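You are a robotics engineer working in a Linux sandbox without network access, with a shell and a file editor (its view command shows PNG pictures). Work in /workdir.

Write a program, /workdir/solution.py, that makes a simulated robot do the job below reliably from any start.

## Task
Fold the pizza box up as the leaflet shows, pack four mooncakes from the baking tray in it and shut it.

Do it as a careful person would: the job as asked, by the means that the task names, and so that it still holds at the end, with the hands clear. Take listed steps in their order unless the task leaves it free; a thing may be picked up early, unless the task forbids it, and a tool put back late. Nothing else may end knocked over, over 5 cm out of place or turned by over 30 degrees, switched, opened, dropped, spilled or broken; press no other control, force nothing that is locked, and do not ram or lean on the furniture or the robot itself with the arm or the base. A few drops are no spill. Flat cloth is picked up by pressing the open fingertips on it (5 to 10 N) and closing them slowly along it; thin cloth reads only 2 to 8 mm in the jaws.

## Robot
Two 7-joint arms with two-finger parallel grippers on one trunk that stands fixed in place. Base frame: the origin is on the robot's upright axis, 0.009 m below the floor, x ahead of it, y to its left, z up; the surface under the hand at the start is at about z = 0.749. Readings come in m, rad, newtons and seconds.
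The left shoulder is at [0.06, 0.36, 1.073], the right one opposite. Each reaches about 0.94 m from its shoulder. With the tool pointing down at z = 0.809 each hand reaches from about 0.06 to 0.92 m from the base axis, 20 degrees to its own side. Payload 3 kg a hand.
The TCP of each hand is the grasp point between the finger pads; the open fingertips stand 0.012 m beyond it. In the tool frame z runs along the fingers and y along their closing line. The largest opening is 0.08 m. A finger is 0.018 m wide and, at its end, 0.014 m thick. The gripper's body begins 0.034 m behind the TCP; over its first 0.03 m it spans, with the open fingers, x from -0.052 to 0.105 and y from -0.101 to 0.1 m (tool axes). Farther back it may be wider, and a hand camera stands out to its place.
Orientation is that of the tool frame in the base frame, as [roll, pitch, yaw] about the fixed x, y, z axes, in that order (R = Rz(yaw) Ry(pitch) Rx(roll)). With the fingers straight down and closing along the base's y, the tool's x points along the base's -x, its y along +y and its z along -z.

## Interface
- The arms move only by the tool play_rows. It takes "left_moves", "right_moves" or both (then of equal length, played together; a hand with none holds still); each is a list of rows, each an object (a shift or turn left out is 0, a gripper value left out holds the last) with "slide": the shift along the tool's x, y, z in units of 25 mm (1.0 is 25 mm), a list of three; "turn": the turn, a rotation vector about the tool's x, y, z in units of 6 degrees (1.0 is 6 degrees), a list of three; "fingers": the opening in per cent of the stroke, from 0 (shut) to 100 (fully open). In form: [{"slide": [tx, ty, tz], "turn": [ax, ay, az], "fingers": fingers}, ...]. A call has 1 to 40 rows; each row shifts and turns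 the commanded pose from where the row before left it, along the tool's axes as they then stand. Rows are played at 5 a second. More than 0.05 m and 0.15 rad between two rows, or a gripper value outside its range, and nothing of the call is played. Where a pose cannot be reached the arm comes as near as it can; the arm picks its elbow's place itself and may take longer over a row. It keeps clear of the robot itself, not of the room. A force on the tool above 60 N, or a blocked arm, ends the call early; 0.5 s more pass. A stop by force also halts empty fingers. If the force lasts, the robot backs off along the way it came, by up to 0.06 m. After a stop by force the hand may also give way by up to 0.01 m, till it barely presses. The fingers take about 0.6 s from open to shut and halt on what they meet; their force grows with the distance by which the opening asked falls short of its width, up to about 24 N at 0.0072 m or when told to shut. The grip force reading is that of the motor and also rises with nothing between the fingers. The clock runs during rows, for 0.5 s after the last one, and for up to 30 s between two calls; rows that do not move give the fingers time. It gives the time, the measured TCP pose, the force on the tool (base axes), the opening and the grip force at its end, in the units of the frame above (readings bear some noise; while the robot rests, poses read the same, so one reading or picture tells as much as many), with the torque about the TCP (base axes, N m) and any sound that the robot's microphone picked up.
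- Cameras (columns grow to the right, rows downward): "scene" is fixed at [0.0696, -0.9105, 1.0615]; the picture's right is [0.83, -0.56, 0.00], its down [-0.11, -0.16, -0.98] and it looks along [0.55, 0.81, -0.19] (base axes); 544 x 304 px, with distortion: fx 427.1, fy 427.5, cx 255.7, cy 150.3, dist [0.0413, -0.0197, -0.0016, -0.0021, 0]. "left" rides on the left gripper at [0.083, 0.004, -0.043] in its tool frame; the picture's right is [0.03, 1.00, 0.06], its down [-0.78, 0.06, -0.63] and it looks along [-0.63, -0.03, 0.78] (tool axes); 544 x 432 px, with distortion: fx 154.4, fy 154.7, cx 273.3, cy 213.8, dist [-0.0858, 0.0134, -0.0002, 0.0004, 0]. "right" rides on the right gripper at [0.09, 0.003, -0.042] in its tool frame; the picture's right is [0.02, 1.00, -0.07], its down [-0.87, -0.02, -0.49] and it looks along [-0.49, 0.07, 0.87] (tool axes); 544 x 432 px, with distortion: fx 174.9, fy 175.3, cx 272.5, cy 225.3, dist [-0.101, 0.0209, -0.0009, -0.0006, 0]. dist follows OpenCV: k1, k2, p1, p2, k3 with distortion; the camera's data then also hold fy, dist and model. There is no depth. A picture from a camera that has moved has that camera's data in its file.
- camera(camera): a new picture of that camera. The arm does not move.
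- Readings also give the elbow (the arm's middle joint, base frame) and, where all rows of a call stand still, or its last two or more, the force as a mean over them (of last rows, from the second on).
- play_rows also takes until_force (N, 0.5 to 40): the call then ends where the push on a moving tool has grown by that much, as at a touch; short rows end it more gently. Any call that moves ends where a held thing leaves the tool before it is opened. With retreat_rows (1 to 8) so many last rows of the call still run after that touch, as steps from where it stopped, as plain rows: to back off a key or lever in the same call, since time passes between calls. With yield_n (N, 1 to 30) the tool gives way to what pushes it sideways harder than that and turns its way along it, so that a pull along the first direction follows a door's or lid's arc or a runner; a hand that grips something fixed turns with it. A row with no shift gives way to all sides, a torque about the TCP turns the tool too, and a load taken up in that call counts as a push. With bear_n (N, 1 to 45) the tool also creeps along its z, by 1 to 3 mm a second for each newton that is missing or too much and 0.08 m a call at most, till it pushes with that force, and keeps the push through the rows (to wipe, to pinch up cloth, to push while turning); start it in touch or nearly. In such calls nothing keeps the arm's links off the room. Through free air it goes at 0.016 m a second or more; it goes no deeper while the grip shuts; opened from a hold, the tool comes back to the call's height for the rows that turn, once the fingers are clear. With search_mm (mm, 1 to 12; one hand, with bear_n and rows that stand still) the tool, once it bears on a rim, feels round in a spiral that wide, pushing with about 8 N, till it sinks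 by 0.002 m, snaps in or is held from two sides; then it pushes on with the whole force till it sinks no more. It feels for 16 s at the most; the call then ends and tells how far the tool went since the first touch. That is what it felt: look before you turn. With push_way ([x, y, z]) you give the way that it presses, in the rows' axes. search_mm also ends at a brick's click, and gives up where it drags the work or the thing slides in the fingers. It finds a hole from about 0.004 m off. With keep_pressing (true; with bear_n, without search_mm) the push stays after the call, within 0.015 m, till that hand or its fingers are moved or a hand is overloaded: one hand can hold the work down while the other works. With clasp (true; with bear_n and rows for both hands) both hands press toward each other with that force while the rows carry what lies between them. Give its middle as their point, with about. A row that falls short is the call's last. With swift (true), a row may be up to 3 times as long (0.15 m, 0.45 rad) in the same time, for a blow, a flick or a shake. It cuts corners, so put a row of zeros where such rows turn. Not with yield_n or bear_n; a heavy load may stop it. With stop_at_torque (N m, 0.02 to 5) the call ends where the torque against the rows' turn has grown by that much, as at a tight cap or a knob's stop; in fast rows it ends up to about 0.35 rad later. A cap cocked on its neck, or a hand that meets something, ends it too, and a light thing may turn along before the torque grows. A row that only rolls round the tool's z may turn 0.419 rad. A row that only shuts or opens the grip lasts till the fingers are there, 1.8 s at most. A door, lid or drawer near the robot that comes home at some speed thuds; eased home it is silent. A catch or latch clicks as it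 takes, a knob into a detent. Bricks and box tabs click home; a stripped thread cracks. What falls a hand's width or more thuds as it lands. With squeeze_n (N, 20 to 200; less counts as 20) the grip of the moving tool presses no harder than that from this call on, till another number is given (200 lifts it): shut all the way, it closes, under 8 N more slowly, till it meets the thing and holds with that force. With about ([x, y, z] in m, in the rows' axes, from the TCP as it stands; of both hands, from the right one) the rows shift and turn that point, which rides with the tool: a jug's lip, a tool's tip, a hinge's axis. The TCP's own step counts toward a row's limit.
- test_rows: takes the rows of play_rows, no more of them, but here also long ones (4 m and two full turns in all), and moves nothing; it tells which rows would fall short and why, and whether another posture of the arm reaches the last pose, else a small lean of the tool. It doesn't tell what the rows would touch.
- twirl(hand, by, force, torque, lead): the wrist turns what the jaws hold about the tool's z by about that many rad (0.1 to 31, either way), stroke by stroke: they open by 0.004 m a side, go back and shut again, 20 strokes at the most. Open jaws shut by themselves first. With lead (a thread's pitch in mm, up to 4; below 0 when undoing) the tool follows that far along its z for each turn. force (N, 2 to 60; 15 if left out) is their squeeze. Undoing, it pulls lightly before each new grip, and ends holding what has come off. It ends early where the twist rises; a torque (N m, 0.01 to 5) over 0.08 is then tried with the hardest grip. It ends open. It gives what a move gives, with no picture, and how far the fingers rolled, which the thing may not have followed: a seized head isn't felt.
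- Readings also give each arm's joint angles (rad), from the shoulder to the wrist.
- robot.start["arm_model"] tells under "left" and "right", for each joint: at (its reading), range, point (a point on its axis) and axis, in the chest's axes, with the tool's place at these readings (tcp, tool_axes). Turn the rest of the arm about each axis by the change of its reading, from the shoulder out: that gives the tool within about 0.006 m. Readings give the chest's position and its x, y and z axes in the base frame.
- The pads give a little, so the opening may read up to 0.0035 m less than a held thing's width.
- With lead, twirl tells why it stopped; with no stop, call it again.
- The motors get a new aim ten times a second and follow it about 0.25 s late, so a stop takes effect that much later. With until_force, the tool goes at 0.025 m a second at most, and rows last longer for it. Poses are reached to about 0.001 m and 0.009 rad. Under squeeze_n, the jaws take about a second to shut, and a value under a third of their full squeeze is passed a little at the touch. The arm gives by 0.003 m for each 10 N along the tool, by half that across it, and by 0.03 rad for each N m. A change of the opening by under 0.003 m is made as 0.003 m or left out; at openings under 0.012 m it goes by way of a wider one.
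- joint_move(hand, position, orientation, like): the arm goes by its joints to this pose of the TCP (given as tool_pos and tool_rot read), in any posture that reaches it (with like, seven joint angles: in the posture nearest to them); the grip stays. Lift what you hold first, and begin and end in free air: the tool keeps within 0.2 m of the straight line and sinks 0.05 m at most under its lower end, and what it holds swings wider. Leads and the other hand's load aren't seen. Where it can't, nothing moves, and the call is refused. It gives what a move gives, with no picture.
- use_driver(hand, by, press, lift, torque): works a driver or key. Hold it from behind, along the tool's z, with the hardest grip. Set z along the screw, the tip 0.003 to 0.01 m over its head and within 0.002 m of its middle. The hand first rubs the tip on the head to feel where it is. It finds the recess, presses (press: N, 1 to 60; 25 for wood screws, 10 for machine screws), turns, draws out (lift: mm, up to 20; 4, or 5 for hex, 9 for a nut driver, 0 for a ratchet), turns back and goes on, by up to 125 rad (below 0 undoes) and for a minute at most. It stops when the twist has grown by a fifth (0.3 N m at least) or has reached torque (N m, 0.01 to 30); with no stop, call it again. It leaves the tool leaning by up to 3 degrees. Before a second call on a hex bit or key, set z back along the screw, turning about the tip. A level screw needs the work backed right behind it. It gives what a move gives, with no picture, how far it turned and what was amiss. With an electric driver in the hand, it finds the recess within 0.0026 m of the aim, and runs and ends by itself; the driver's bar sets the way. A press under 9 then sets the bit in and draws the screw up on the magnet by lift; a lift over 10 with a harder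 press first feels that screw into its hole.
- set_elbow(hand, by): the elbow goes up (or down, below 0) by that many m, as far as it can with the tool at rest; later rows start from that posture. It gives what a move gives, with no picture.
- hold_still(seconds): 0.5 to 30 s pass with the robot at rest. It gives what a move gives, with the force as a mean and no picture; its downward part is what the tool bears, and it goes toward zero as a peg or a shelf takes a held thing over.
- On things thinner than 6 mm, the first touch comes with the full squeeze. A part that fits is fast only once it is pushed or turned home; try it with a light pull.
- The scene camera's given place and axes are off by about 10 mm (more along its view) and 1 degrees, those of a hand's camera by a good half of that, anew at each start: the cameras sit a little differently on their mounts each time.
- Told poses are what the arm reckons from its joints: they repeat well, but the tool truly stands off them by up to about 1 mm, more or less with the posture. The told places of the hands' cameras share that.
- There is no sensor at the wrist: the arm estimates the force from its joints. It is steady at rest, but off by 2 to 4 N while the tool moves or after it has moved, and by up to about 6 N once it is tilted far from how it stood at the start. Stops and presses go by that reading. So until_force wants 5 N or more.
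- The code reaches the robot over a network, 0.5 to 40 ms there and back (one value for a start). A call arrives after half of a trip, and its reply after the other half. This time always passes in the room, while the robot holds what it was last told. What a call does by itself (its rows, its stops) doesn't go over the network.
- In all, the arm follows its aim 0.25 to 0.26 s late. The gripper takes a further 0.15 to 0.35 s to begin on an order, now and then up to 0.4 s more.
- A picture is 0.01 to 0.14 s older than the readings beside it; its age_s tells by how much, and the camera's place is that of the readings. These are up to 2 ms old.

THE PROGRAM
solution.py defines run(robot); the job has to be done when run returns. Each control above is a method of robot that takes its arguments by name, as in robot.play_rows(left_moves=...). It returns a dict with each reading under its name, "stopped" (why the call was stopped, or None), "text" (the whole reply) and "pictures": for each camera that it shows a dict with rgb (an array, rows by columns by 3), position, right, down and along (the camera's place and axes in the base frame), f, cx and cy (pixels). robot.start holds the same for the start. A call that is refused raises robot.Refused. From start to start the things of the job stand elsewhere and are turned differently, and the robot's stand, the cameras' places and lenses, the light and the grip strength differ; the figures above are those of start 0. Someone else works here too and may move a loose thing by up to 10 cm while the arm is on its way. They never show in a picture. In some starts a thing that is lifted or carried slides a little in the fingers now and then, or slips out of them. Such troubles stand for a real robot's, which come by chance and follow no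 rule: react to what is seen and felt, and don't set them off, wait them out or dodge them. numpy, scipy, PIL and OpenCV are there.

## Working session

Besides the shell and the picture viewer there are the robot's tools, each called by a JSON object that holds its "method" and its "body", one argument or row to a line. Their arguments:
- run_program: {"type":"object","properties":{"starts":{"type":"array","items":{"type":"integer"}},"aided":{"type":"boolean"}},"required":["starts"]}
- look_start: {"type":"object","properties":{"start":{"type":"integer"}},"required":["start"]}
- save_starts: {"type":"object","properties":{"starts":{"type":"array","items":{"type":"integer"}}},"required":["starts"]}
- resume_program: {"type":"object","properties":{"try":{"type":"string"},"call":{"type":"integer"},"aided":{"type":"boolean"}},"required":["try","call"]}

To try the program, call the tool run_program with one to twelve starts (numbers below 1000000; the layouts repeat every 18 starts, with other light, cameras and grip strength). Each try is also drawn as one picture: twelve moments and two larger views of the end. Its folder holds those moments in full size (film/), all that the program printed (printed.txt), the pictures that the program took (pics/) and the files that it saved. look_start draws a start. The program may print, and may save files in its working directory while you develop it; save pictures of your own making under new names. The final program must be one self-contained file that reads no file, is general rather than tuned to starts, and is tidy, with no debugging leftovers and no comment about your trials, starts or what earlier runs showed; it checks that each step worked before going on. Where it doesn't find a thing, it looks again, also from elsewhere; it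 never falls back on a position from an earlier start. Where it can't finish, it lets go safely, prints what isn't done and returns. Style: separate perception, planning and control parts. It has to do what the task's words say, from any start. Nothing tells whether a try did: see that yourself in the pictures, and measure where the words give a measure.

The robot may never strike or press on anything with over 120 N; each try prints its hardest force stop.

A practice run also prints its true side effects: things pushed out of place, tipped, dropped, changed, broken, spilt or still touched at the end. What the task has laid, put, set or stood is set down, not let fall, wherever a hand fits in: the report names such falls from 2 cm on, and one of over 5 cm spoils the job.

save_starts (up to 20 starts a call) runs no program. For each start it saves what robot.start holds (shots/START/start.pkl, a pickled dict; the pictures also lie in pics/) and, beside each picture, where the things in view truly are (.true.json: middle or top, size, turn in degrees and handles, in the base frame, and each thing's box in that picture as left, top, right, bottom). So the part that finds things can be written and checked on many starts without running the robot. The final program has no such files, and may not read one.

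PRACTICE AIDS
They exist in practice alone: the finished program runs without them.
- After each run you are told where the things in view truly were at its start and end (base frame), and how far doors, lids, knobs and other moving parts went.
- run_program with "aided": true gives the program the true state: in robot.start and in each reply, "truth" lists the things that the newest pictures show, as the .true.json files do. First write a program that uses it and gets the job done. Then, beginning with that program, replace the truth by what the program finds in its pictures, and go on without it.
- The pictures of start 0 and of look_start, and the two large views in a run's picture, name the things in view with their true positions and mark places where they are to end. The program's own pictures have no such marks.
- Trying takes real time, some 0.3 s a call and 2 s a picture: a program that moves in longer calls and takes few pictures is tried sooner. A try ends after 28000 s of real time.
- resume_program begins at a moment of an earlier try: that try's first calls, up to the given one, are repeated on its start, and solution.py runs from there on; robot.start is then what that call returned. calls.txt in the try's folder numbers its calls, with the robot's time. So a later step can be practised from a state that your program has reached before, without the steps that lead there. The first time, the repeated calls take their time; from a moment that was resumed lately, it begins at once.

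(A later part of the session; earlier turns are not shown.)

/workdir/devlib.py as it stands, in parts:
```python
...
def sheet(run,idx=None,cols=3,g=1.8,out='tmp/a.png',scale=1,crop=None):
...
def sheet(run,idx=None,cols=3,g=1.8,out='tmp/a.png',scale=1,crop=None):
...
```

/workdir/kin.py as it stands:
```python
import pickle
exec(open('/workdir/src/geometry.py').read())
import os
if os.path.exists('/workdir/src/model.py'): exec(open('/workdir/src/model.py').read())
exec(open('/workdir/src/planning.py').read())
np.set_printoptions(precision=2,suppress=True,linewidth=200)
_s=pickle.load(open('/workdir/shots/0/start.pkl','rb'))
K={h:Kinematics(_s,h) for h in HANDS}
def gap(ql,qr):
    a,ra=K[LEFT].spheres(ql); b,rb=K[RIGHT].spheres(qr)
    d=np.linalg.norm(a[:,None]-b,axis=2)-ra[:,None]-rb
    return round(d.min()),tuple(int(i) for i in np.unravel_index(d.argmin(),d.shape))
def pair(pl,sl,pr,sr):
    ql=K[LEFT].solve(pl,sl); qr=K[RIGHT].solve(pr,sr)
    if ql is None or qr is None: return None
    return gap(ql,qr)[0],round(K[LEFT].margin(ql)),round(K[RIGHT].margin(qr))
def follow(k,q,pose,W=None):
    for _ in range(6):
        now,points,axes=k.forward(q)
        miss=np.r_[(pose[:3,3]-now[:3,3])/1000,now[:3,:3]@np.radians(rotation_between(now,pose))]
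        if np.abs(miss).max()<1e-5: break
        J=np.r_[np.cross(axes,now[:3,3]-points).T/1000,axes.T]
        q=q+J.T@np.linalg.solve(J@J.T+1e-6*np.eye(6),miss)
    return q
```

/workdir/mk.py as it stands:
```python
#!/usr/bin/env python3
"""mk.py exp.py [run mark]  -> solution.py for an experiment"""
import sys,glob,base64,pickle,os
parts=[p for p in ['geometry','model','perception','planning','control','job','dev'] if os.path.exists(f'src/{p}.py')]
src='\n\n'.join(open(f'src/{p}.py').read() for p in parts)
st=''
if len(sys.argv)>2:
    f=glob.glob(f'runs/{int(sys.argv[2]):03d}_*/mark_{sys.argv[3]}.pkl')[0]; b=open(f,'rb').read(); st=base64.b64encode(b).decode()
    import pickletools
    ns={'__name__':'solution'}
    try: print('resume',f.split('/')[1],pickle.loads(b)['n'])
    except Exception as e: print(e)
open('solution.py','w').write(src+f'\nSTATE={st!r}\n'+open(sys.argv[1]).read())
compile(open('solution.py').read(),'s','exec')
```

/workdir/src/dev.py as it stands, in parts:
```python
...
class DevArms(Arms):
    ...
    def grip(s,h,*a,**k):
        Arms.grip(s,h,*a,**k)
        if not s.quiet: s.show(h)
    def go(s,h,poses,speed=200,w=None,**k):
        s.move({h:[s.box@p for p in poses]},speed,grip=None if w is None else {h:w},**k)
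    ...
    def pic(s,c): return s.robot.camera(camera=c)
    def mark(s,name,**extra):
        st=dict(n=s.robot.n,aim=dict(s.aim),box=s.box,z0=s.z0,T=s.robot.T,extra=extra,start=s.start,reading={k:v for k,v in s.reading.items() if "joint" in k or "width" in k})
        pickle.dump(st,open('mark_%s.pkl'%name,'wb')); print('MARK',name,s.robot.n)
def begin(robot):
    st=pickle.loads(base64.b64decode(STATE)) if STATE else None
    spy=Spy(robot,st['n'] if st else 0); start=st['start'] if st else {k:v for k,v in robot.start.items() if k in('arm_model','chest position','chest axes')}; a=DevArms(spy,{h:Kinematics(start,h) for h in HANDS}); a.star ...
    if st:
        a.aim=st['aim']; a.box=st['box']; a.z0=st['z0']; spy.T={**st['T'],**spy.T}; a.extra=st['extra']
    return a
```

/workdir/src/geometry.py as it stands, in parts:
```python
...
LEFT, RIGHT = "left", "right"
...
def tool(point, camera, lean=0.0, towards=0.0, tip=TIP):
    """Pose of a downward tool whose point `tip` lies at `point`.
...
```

{"method": "resume_program", "body": {
  "try": "025_start0",
  "call": 50,
  "aided": true
}}

```text
start 0: the program ran to its end; ended at 149 s after 48 calls; force stops 0; side effects: cake box inner is still touched; cake box left side is still touched; picture: runs/031_start0/film.png
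truly, at the start (base frame, m): pizza box middle [0.562, -0.139, 0.75], turned -159.0 degrees; mooncake middle [0.57, 0.201, 0.764], turned 138.0 degrees; pizza box inside top [0.562, -0.141, 0.752], turned -159.0 degrees; mooncake middle [0.432, 0.214, 0.764], turned 69.0 degrees; mooncake middle [0.504, 0.127, 0.764], turned -104.0 degrees; mooncake middle [0.471, 0.26, 0.764], turned -56.0 degrees; pizza box left back ear middle [0.699, -0.205, 0.75], turned to 0.0 degrees (shut 90.0, open 0.0); pizza box back wall middle [0.601, -0.243, 0.75], turned to -0.0 degrees (shut 90.0, open 0.0); pizza box left side middle [0.661, -0.102, 0.75], turned to 0.0 degrees (shut 90.0, open 0.0); box leaflet middle [0.809, -0.042, 0.882], turned -80.0 degrees; pizza box left lid wing middle [0.729, -0.311, 0.75], turned to 0.0 degrees (shut 90.0, open 0.0); pizza box lid middle [0.638, -0.342, 0.75], turned to 0.0 degrees (shut 90.0, open 0.0); pizza box right back ear middle [0.502, -0.279, 0.75], turned to 0.0 degrees (shut 90.0, open 0.0); pizza box right side middle [0.463, -0.176, 0.75], turned to 0.0 degrees (shut 90.0, open 0.0); pizza box left front ear middle [0.621, 0.003, 0.75], turned to -0.0 degrees (shut 90.0, open 0.0); pizza box front wall middle [0.523, -0.035, 0.75], turned to -0.0 degrees (shut 90.0, open 0.0)
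truly, at the end (base frame, m): pizza box middle [0.485, -0.217, 0.75], turned -174.0 degrees; mooncake middle [0.57, 0.201, 0.764], turned 138.0 degrees; pizza box inside top [0.485, -0.219, 0.752], turned -174.0 degrees; mooncake middle [0.432, 0.214, 0.764], turned 69.0 degrees; mooncake middle [0.504, 0.127, 0.764], turned -104.0 degrees; mooncake middle [0.471, 0.26, 0.764], turned -56.0 degrees; pizza box wall top middle [0.477, -0.135, 0.799], turned to 85.6 degrees (shut 90.0, open 0.0); pizza box inner wall middle [0.479, -0.161, 0.791], turned to 22.1 degrees (shut 90.0, open 0.0); pizza box front wall middle [0.476, -0.131, 0.775], turned to 90.5 degrees (shut 90.0, open 0.0); pizza box left front ear middle [0.529, -0.129, 0.775], turned to 90.0 degrees (shut 90.0, open 0.0); pizza box left back ear middle [0.577, -0.319, 0.774], turned to 0.9 degrees (shut 90.0, open 0.0); pizza box left side middle [0.566, -0.209, 0.775], turned to 89.4 degrees (shut 90.0, open 0.0); pizza box right front ear middle [0.424, -0.142, 0.775], turned to 94.2 degrees (shut 90.0, open 0.0); pizza box back wall middle [0.496, -0.327, 0.75], turned to 0.0 degrees (shut 90.0, open 0.0); pizza box right side middle [0.404, -0.225, 0.775], turned to 88.8 degrees (shut 90.0, open 0.0); pizza box left lid wing middle [0.602, -0.426, 0.751], turned to 1.4 degrees (shut 90.0, open 0.0)
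truly, parts that move: pizza box left back ear turns from 90 (shut) to 0 (open) degrees: 0 at the start, 0 to 0.9 on the way, 0.9 at the end; pizza box back wall turns from 90 (shut) to 0 (open) degrees: -0 at the start, -0 to 2.6 on the way, 0 at the end; pizza box left side turns from 90 (shut) to 0 (open) degrees: 0 at the start, 0 to 99.3 on the way, 89.4 at the end; pizza box left lid wing turns from 90 (shut) to 0 (open) degrees: 0 at the start, 0 to 1.4 on the way, 1.4 at the end; pizza box lid turns from 90 (shut) to 0 (open) degrees: 0 at the start, 0 to 0.6 on the way, 0 at the end; pizza box right back ear turns from 90 (shut) to 0 (open) degrees: 0 at the start, -40.8 to 0 on the way, -13.6 at the end; pizza box right side turns from 90 (shut) to 0 (open) degrees: 0 at the start, 0 to 152.1 on the way, 88.8 at the end; pizza box left front ear turns from 90 (shut) to 0 (open) degrees: -0 at the start, -0 to 102.7 on the way, 90 at the end
61 l -19,-59,21 e 1.2,-4.7,11.0 F -10,-19,26 w0 #2,4,1 y-1 t0 LS91 RS142 RFE-7 RBE-7
63 l -20,-123,36 e -0.1,1.0,0.8 F -0,2,0 w0 #0,1,1 y0 t0 LS90 RS86 RFE-17 RBE-17
MARK sides 63
65 l -87,-47,29 e 0.1,1.0,1.2 F -3,0,1 w0 #1,1,1 y0 t0 LS90 RS91 RFE105 RBE-17
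72 l -125,78,80 e 0.0,0.0,0.7 F 0,0,-0 w0 #1,-0,1 y0 t0 LS89 RS86 LFE50 RFE51 RBE-17
MARK ears 72
77 l -147,35,63 e 0.4,0.5,0.7 F 0,-1,-1 w51 #2,1,29 y0 t14 LS54 RS84 LFE50 RFE51 FW10 WT5 IW4 RBE~-17
78 l -146,35,63 e 1.2,0.2,0.7 F 4,1,1 w3 #1,2,27 y0 t15 LS53 RS78 LFE50 RFE51 FW14 WT17 IW23 RBE~-17 BW3
79 l -134,40,51 e 0.0,0.2,1.1 F -0,-0,1 w3 #1,-2,4 y0 t1 LS67 RS71 LFE59 RFE62 FW36 WT11 IW14 RBE~-17
80 l -83,41,71 e 0.1,0.6,1.3 F -3,-1,-0 w3 #2,-1,3 y0 t1 LS67 RS71 LFE88 RFE89 FW87 WT5 IW7 RBE~-17
85 l -154,40,93 e 0.4,-0.1,0.6 F 1,-1,0 w44 #0,-0,1 y0 t0 LS90 RS73 LFE86 RFE69 FW41 WT5 IW8 RBE~-17
MARK up 85
88 l -104,10,76 e -0.3,0.3,1.3 F -3,-1,-1 w43 #1,-1,2 y0 t0 LS90 RS71 LFE90 RFE91 FW89 WT9 IW12 RBE~-17
89 l -89,10,73 e -1.2,0.2,1.3 F -5,-0,0 w43 #1,-1,2 y1 t0 LS89 RS73 LFE90 RFE97 FW91 WT22 IW22 RBE~-17
90 l -80,11,68 e -0.5,0.6,1.9 F -6,-0,2 w43 #2,-1,1 y1 t0 LS89 RS77 LFE90 RFE101 FW91 WT40 IW23 RBE~-17
91 l -75,11,64 e -0.4,1.1,2.5 F -5,2,5 w43 #2,-1,1 y1 t0 LS89 RS81 LFE90 RFE102 FW91 WT53 IW23 RBE-14
92 l -69,11,59 e -0.3,1.1,3.1 F -4,0,3 w43 #2,-1,1 y1 t0 LS89 RS84 LFE90 RFE100 FW91 WT60 IW24 RBE-14
93 l -69,11,55 e 0.5,1.2,2.4 F -3,1,4 w43 #2,-1,1 y1 t0 LS89 RS84 LFE90 RFE100 FW91 WT64 IW24 RBE-14
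94 l -68,11,54 e 0.6,1.4,3.5 F -2,-1,4 w43 #2,-1,1 y1 t0 LS89 RS85 LFE90 RFE99 FW91 WT67 IW24 RBE-14
95 l -68,11,48 e 0.5,1.1,3.4 F -1,0,5 w44 #2,-1,1 y1 t0 LS89 RS87 LFE90 RFE96 FW90 WT74 IW23 RBE-14
96 l -68,11,42 e 0.8,1.2,3.7 F -1,0,5 w44 #2,-1,1 y1 t0 LS89 RS89 LFE90 RFE94 FW90 WT86 IW22 RBE-14
MARK level 98
```

```bash
cd /workdir && cat tmp/steps.py > tmp/e2.py; cat >> tmp/e2.py <<'EOF'
def run(robot):
    a=begin(robot); a.pic('left')
    C=lambda x,z:tool((x,10,z),-90,0,180)
    a.go(LEFT,[C(-72,32)],20)
    a.go(LEFT,[C(-75,30)],20,w=28)
    a.go(LEFT,[C(-76,20)],20)
    a.go(LEFT,[C(-78,10)],20)
    a.go(LEFT,[C(-82,10)],20)
    a.pic('left'); a.pic('right')
    a.grip(LEFT,0)
    a.pic('left'); a.pic('right'); a.mark('click')
    a.grip(LEFT,40)
    a.grip(RIGHT,30)
    a.pic('left'); a.pic('right'); a.mark('free')
EOF
./mk.py tmp/e2.py 31 level; python3 dry.py
```

```text
resume 031_start0 98
dry ok 113100 l gap (26, (25, 33)) margin (57, 'l2') low 78 trunk 165 err 0 sw [-1, 51]
101 l gap (29, (25, 33)) margin (57, 'l2') low 76 trunk 166 err 0 sw [-1, 51]
102 l gap (28, (25, 33)) margin (56, 'l2') low 66 trunk 166 err 0 sw [-1, 51]
103 l gap (28, (25, 33)) margin (55, 'l2') low 56 trunk 167 err 0 sw [-1, 51]
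104 l gap (34, (25, 33)) margin (56, 'l2') low 56 trunk 169 err 0 sw [-1, 51]
107 l gap (34, (25, 33)) margin (56, 'l2') low 56 trunk 169 err 0 sw [-1, 51]
110 l gap (34, (25, 33)) margin (56, 'l2') low 56 trunk 169 err 0 sw [-1, 51]
111 r gap (33, (25, 33)) margin (38, 'r2') low 21 trunk 512 err 0 sw [-1, 51]
```

{"method": "resume_program", "body": {
  "try": "031_start0",
  "call": 98,
  "aided": true
}}

```text
start 0: the program ran to its end; ended at 159 s after 15 calls; force stops 0; side effects: cake box inner is still touched; picture: runs/032_start0/film.png
truly, at the start (base frame, m): pizza box middle [0.562, -0.139, 0.75], turned -159.0 degrees; mooncake middle [0.57, 0.201, 0.764], turned 138.0 degrees; pizza box inside top [0.562, -0.141, 0.752], turned -159.0 degrees; mooncake middle [0.432, 0.214, 0.764], turned 69.0 degrees; mooncake middle [0.504, 0.127, 0.764], turned -104.0 degrees; mooncake middle [0.471, 0.26, 0.764], turned -56.0 degrees; pizza box left back ear middle [0.699, -0.205, 0.75], turned to 0.0 degrees (shut 90.0, open 0.0); pizza box back wall middle [0.601, -0.243, 0.75], turned to -0.0 degrees (shut 90.0, open 0.0); pizza box left side middle [0.661, -0.102, 0.75], turned to 0.0 degrees (shut 90.0, open 0.0); box leaflet middle [0.809, -0.042, 0.882], turned -80.0 degrees; pizza box left lid wing middle [0.729, -0.311, 0.75], turned to 0.0 degrees (shut 90.0, open 0.0); pizza box lid middle [0.638, -0.342, 0.75], turned to 0.0 degrees (shut 90.0, open 0.0); pizza box right back ear middle [0.502, -0.279, 0.75], turned to 0.0 degrees (shut 90.0, open 0.0); pizza box right side middle [0.463, -0.176, 0.75], turned to 0.0 degrees (shut 90.0, open 0.0); pizza box left front ear middle [0.621, 0.003, 0.75], turned to -0.0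 degrees (shut 90.0, open 0.0); pizza box front wall middle [0.523, -0.035, 0.75], turned to -0.0 degrees (shut 90.0, open 0.0)
truly, at the end (base frame, m): pizza box middle [0.485, -0.211, 0.75], turned -175.0 degrees; mooncake middle [0.57, 0.201, 0.764], turned 138.0 degrees; pizza box inside top [0.485, -0.213, 0.752], turned -175.0 degrees; mooncake middle [0.432, 0.214, 0.764], turned 69.0 degrees; mooncake middle [0.504, 0.127, 0.764], turned -104.0 degrees; mooncake middle [0.471, 0.26, 0.764], turned -56.0 degrees; pizza box front wall middle [0.478, -0.124, 0.775], turned to 88.0 degrees (shut 90.0, open 0.0); pizza box inner wall middle [0.479, -0.142, 0.779], turned to 69.4 degrees (shut 90.0, open 0.0); pizza box wall top middle [0.478, -0.127, 0.799], turned to 83.6 degrees (shut 90.0, open 0.0); pizza box left front ear middle [0.531, -0.124, 0.775], turned to 89.4 degrees (shut 90.0, open 0.0); pizza box left back ear middle [0.576, -0.314, 0.774], turned to 0.9 degrees (shut 90.0, open 0.0); pizza box left side middle [0.567, -0.204, 0.775], turned to 88.6 degrees (shut 90.0, open 0.0); pizza box right front ear middle [0.426, -0.133, 0.774], turned to 89.5 degrees (shut 90.0, open 0.0); pizza box back wall middle [0.494, -0.322, 0.75], turned to -0.0 degrees (shut 90.0, open 0.0); pizza box right side middle [0.404, -0.218, 0.775], turned to 90.1 degrees (shut 90.0, open 0.0); pizza box left lid wing middle [0.599, -0.422, 0.751], turned to 1.4 degrees (shut 90.0, open 0.0)
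truly, parts that move: pizza box left back ear turns from 90 (shut) to 0 (open) degrees: 0 at the start, 0 to 0.9 on the way, 0.9 at the end; pizza box back wall turns from 90 (shut) to 0 (open) degrees: -0 at the start, -0 to 2.6 on the way, -0 at the end; pizza box left side turns from 90 (shut) to 0 (open) degrees: 0 at the start, 0 to 99.3 on the way, 88.6 at the end; pizza box left lid wing turns from 90 (shut) to 0 (open) degrees: 0 at the start, 0 to 1.4 on the way, 1.4 at the end; pizza box lid turns from 90 (shut) to 0 (open) degrees: 0 at the start, 0 to 0.6 on the way, 0 at the end; pizza box right back ear turns from 90 (shut) to 0 (open) degrees: 0 at the start, -40.8 to 0 on the way, -13.6 at the end; pizza box right side turns from 90 (shut) to 0 (open) degrees: 0 at the start, 0 to 152.1 on the way, 90.1 at the end; pizza box left front ear turns from 90 (shut) to 0 (open) degrees: -0 at the start, -0 to 102.7 on the way, 89.4 at the end
100 l -70,11,36 e 1.6,1.0,3.9 F 1,-0,5 w44 #2,-1,1 y1 t0 LS90 RS90 LFE90 RFE93 FW90 WT94 IW23 RBE-14
101 l -73,11,34 e 1.8,0.8,4.1 F 1,-1,6 w30 #1,-1,1 y0 t0 LS90 RS90 LFE90 RFE90 FW88 WT97 IW31 RBE-14
102 l -74,11,25 e 2.4,1.3,5.2 F 0,-0,8 w28 #1,-1,1 y0 t0 LS90 RS90 LFE90 RFE90 FW88 WT98 IW46 RBE-14
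103 l -76,11,14 e 2.2,0.8,3.6 F 3,0,5 w28 #1,-1,1 y0 t0 LS90 RS90 LFE90 RFE90 FW89 WT97 IW60 RBE-14
104 l -79,11,13 e 2.6,1.4,3.1 F 6,2,2 w29 #-0,1,1 y0 t0 LS90 RS90 LFE90 RFE90 FW89 WT97 IW62 RBE-14
107 l -80,11,14 e 2.1,1.1,3.5 F 1,1,4 w19 #-2,-0,2 y0 t0 LS90 RS90 LFE90 RFE90 FW90 WT82 IW82 RBE-14
MARK click 109
110 l -82,11,11 e 0.1,0.9,1.4 F 2,1,2 w40 #-1,-0,1 y0 t0 LS90 RS90 LFE90 RFE90 FW88 WT84 IW72 RBE-14
111 r 51,81,17 e -2.2,-0.6,2.6 F 0,-1,-1 w30 #-4,-0,1 y0 t0 LS89 RS90 LFE89 RFE90 FW88 WT84 IW69 RBE-14
MARK free 113
```

```bash
cd /workdir && python3 -c "
from devlib import *
sheet(32,idx=[3,4,5,6],cols=2,crop=(100,20,444,300),scale=1.5,g=2.2)"
```

```text
(no output)
```

View /workdir/tmp/a.png

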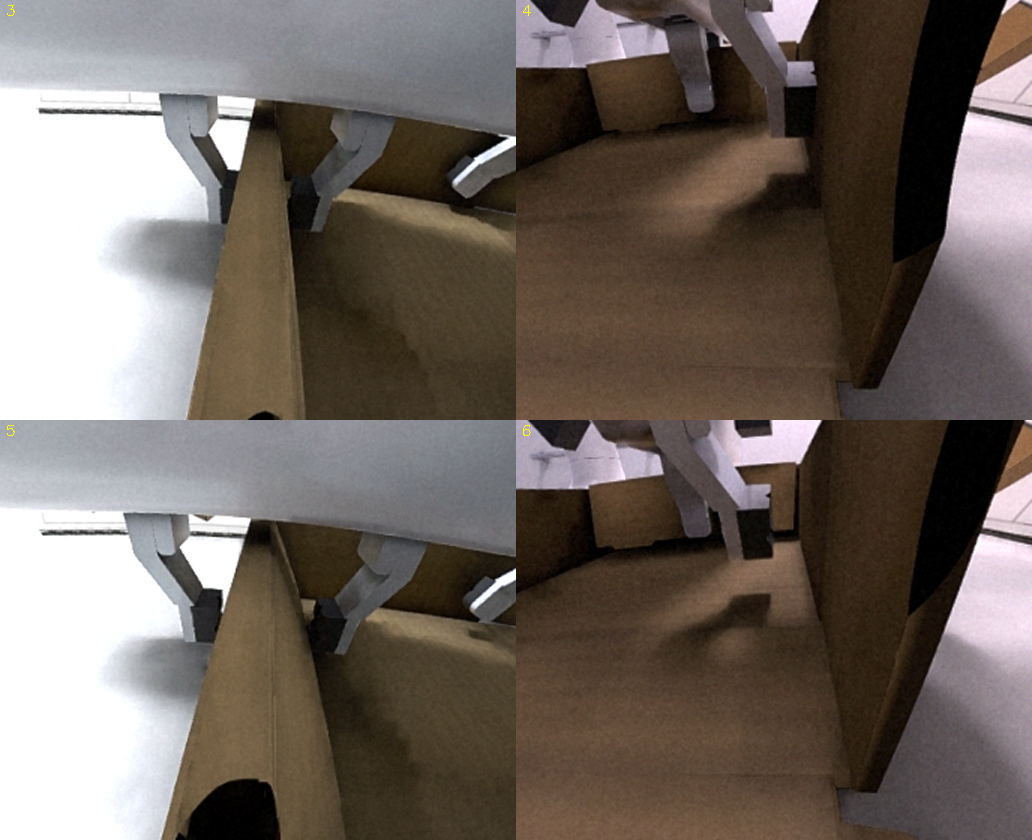

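```bash
cd /workdir && ls && ls src tmp runs | head -120 && cat src/geometry.py src/control.py
```

```text
dev0.py
devlib.py
dry.py
kin.py
mk.py
pics
runs
shots
solution.py
src
start0
tmp
runs:
002_start0
003_start0
004_start0
005_start0
006_start0
007_start0
008_start0
009_start0
010_start0
011_start0
012_start0
013_start0
014_start0
015_start0
016_start0
017_start0
018_start0
019_start0
020_start0
021_start0
022_start0
023_start0
024_start0
025_start0
026_start0
027_start0
028_start0
029_start0
030_start0
031_start0
032_start0

src:
control.py
dev.py
geometry.py
planning.py

tmp:
a.png
b.png
e.py
e2.py
e3.py
r0.png
scenes.png
steps.py
import numpy as np
import cv2
from scipy import ndimage, optimize
from scipy.spatial.transform import Rotation

# ---------------------------------------------------------------------------
# Geometry.  Lengths are in mm, angles in degrees, poses are 4 x 4 matrices.
# ---------------------------------------------------------------------------

LEFT, RIGHT = "left", "right"
HANDS = (LEFT, RIGHT)


class Failed(Exception):
    """A step could not be done."""


def cos(a):
    return np.cos(np.radians(a))


def sin(a):
    return np.sin(np.radians(a))


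def wrap(a):
    return (a + 180.0) % 360.0 - 180.0


def shift(x=0.0, y=0.0, z=0.0):
    pose = np.eye(4)
    pose[:3, 3] = x, y, z
    return pose


def turn(axis, angle):
    pose = np.eye(4)
    i, j = {"x": (1, 2), "y": (2, 0), "z": (0, 1)}[axis]
    pose[i, i] = pose[j, j] = cos(angle)
    pose[j, i] = sin(angle)
    pose[i, j] = -pose[j, i]
    return pose


def flat_pose(x, y, z, yaw):
    return shift(x, y, z) @ turn("z", yaw)


def yaw_of(pose):
    return np.degrees(np.arctan2(pose[1, 0], pose[0, 0]))


def inverse(pose):
    return np.linalg.inv(pose)


def apply(pose, points):
    return np.asarray(points, float) @ pose[:3, :3].T + pose[:3, 3]


def rotation_between(a, b):
    """Rotation vector (degrees, in the axes of a) that leads from a to b."""
    return np.degrees(Rotation.from_matrix(a[:3, :3].T @ b[:3, :3]).as_rotvec())


def blend(a, b, share):
    pose = np.eye(4)
    pose[:3, :3] = a[:3, :3] @ Rotation.from_rotvec(np.radians(rotation_between(a, b)) * share).as_matrix()
    pose[:3, 3] = a[:3, 3] + share * (b[:3, 3] - a[:3, 3])
    return pose


TIP = (0.0, 0.0, 12.0)


def tool(point, camera, lean=0.0, towards=0.0, tip=TIP):
    """Pose of a downward tool whose point `tip` lies at `point`.

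    `camera` is the bearing on which the hand's camera stands out; the wrist
    leans by `lean` on the bearing `towards`.
    """
    return (shift(*point) @ turn("z", towards) @ turn("y", lean) @ turn("z", camera - towards)
            @ turn("x", 180) @ shift(*(-np.asarray(tip, float))))
# ---------------------------------------------------------------------------
# Control
# ---------------------------------------------------------------------------

FULL_OPENING = 80.0


class Arms:
    """Plays paths of absolute tool poses and keeps the latest readings."""

    def __init__(self, robot, kinematics):
        self.robot = robot
        self.kinematics = kinematics
        self.reading = robot.start
        if "left_tool_pos" not in self.reading:
            self.reading = robot.hold_still(seconds=0.5)
        self.aim = {hand: self.pose(hand) for hand in HANDS}
        self.heard = ""

    def pose(self, hand):
        pose = shift(*np.multiply(self.reading[hand + "_tool_pos"], 1000.0))
        pose[:3, :3] = Rotation.from_euler("xyz", self.reading[hand + "_tool_rot"]).as_matrix()
        return pose

    def force(self, hand):
        return np.array(self.reading[hand + "_ft_force"], float)

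    def opening(self, hand):
        return 1000.0 * self.reading[hand + "_gripper_width"]

    def lag(self, hand):
        """How far the tool is held off its aim."""
        return self.pose(hand)[:3, 3] - self.aim[hand][:3, 3]

    def _note(self, reply):
        self.reading = reply
        self.heard += " ".join(line for line in reply["text"].splitlines() if "sound" in line or "click" in line)

    def _steps(self, paths, speed, spin):
        """Cuts the paths into poses a row apart, equally many for each hand."""
        steps = {hand: [] for hand in paths}
        last = {hand: self.aim[hand] for hand in paths}
        for k in range(max(len(path) for path in paths.values())):
            goal = {hand: path[min(k, len(path) - 1)] for hand, path in paths.items()}
            count = 1 + int(max(max(np.linalg.norm(goal[h][:3, 3] - last[h][:3, 3]) * 5.0 / speed,
                                    np.linalg.norm(rotation_between(last[h], goal[h])) * 5.0 / spin)
                                for h in paths))
            for hand in paths:
                steps[hand] += [blend(last[hand], goal[hand], (i + 1) / count) for i in range(count)]
            last = goal
        return steps

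    def _rows(self, hand, poses):
        return [{"slide": (apply(inverse(a), b[:3, 3]) / 25.0).tolist(),
                 "turn": (rotation_between(a, b) / 6.0).tolist()}
                for a, b in zip([self.aim[hand]] + poses, poses)]

    def move(self, paths, speed=200.0, spin=40.0, grip=None, **options):
        """Moves the hands along {hand: [poses]} at `speed` mm/s; `grip` is {hand: opening}."""
        steps = self._steps(paths, speed, spin)
        for first in range(0, len(next(iter(steps.values()))), 40):
            part = {hand: poses[first:first + 40] for hand, poses in steps.items()}
            rows = {hand + "_moves": self._rows(hand, poses) for hand, poses in part.items()}
            for hand, opening in (grip or {}).items():
                rows[hand + "_moves"][0]["fingers"] = 100.0 * opening / FULL_OPENING
            self._note(self.robot.play_rows(**rows, **options))
            for hand, poses in part.items():
                self.aim[hand] = poses[-1]
            if self.reading["stopped"] or "out of reach" in self.reading["text"]:
                for hand in part:
                    self.aim[hand] = self.pose(hand)
                raise Failed("a move ended early: %s" % (self.reading["stopped"] or "out of reach"))

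    def grip(self, hand, opening, **options):
        rows = [{"fingers": 100.0 * opening / FULL_OPENING}, {}, {}]
        self._note(self.robot.play_rows(**{hand + "_moves": rows}, **options))

    def joints(self, hand):
        return np.array(self.reading[hand + "_joint angles"], float)

    def swivel(self, hand):
        arm = self.kinematics[hand]
        return arm.swivel(arm.forward(self.joints(hand))[1])

    def way_to(self, hand, pose):
        """A straight path on which the wrist rolls the way round that its range allows."""
        arm, start = self.kinematics[hand], self.aim[hand]
        roll = wrap(yaw_of(inverse(start) @ pose))
        joints = arm.solve(pose, self.swivel(hand))
        if joints is not None:
            roll += 360.0 * round((-arm.side * np.degrees(joints[6] - self.joints(hand)[6]) - roll) / 360.0)
        return [blend(start, pose @ turn("z", -roll), share) @ turn("z", share * roll)
                for share in (1 / 3, 2 / 3, 1.0)]

    def swing_elbow(self, hand, swivel):
        """Swings the elbow out to `swivel`; the tool ends where it is."""
        pose = self.aim[hand]
        like = self.kinematics[hand].solve(pose, swivel, self.joints(hand))
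        self._note(self.robot.joint_move(
            hand=hand, position=(pose[:3, 3] / 1000.0).tolist(),
            orientation=Rotation.from_matrix(pose[:3, :3]).as_euler("xyz").tolist(), like=like.tolist()))
```

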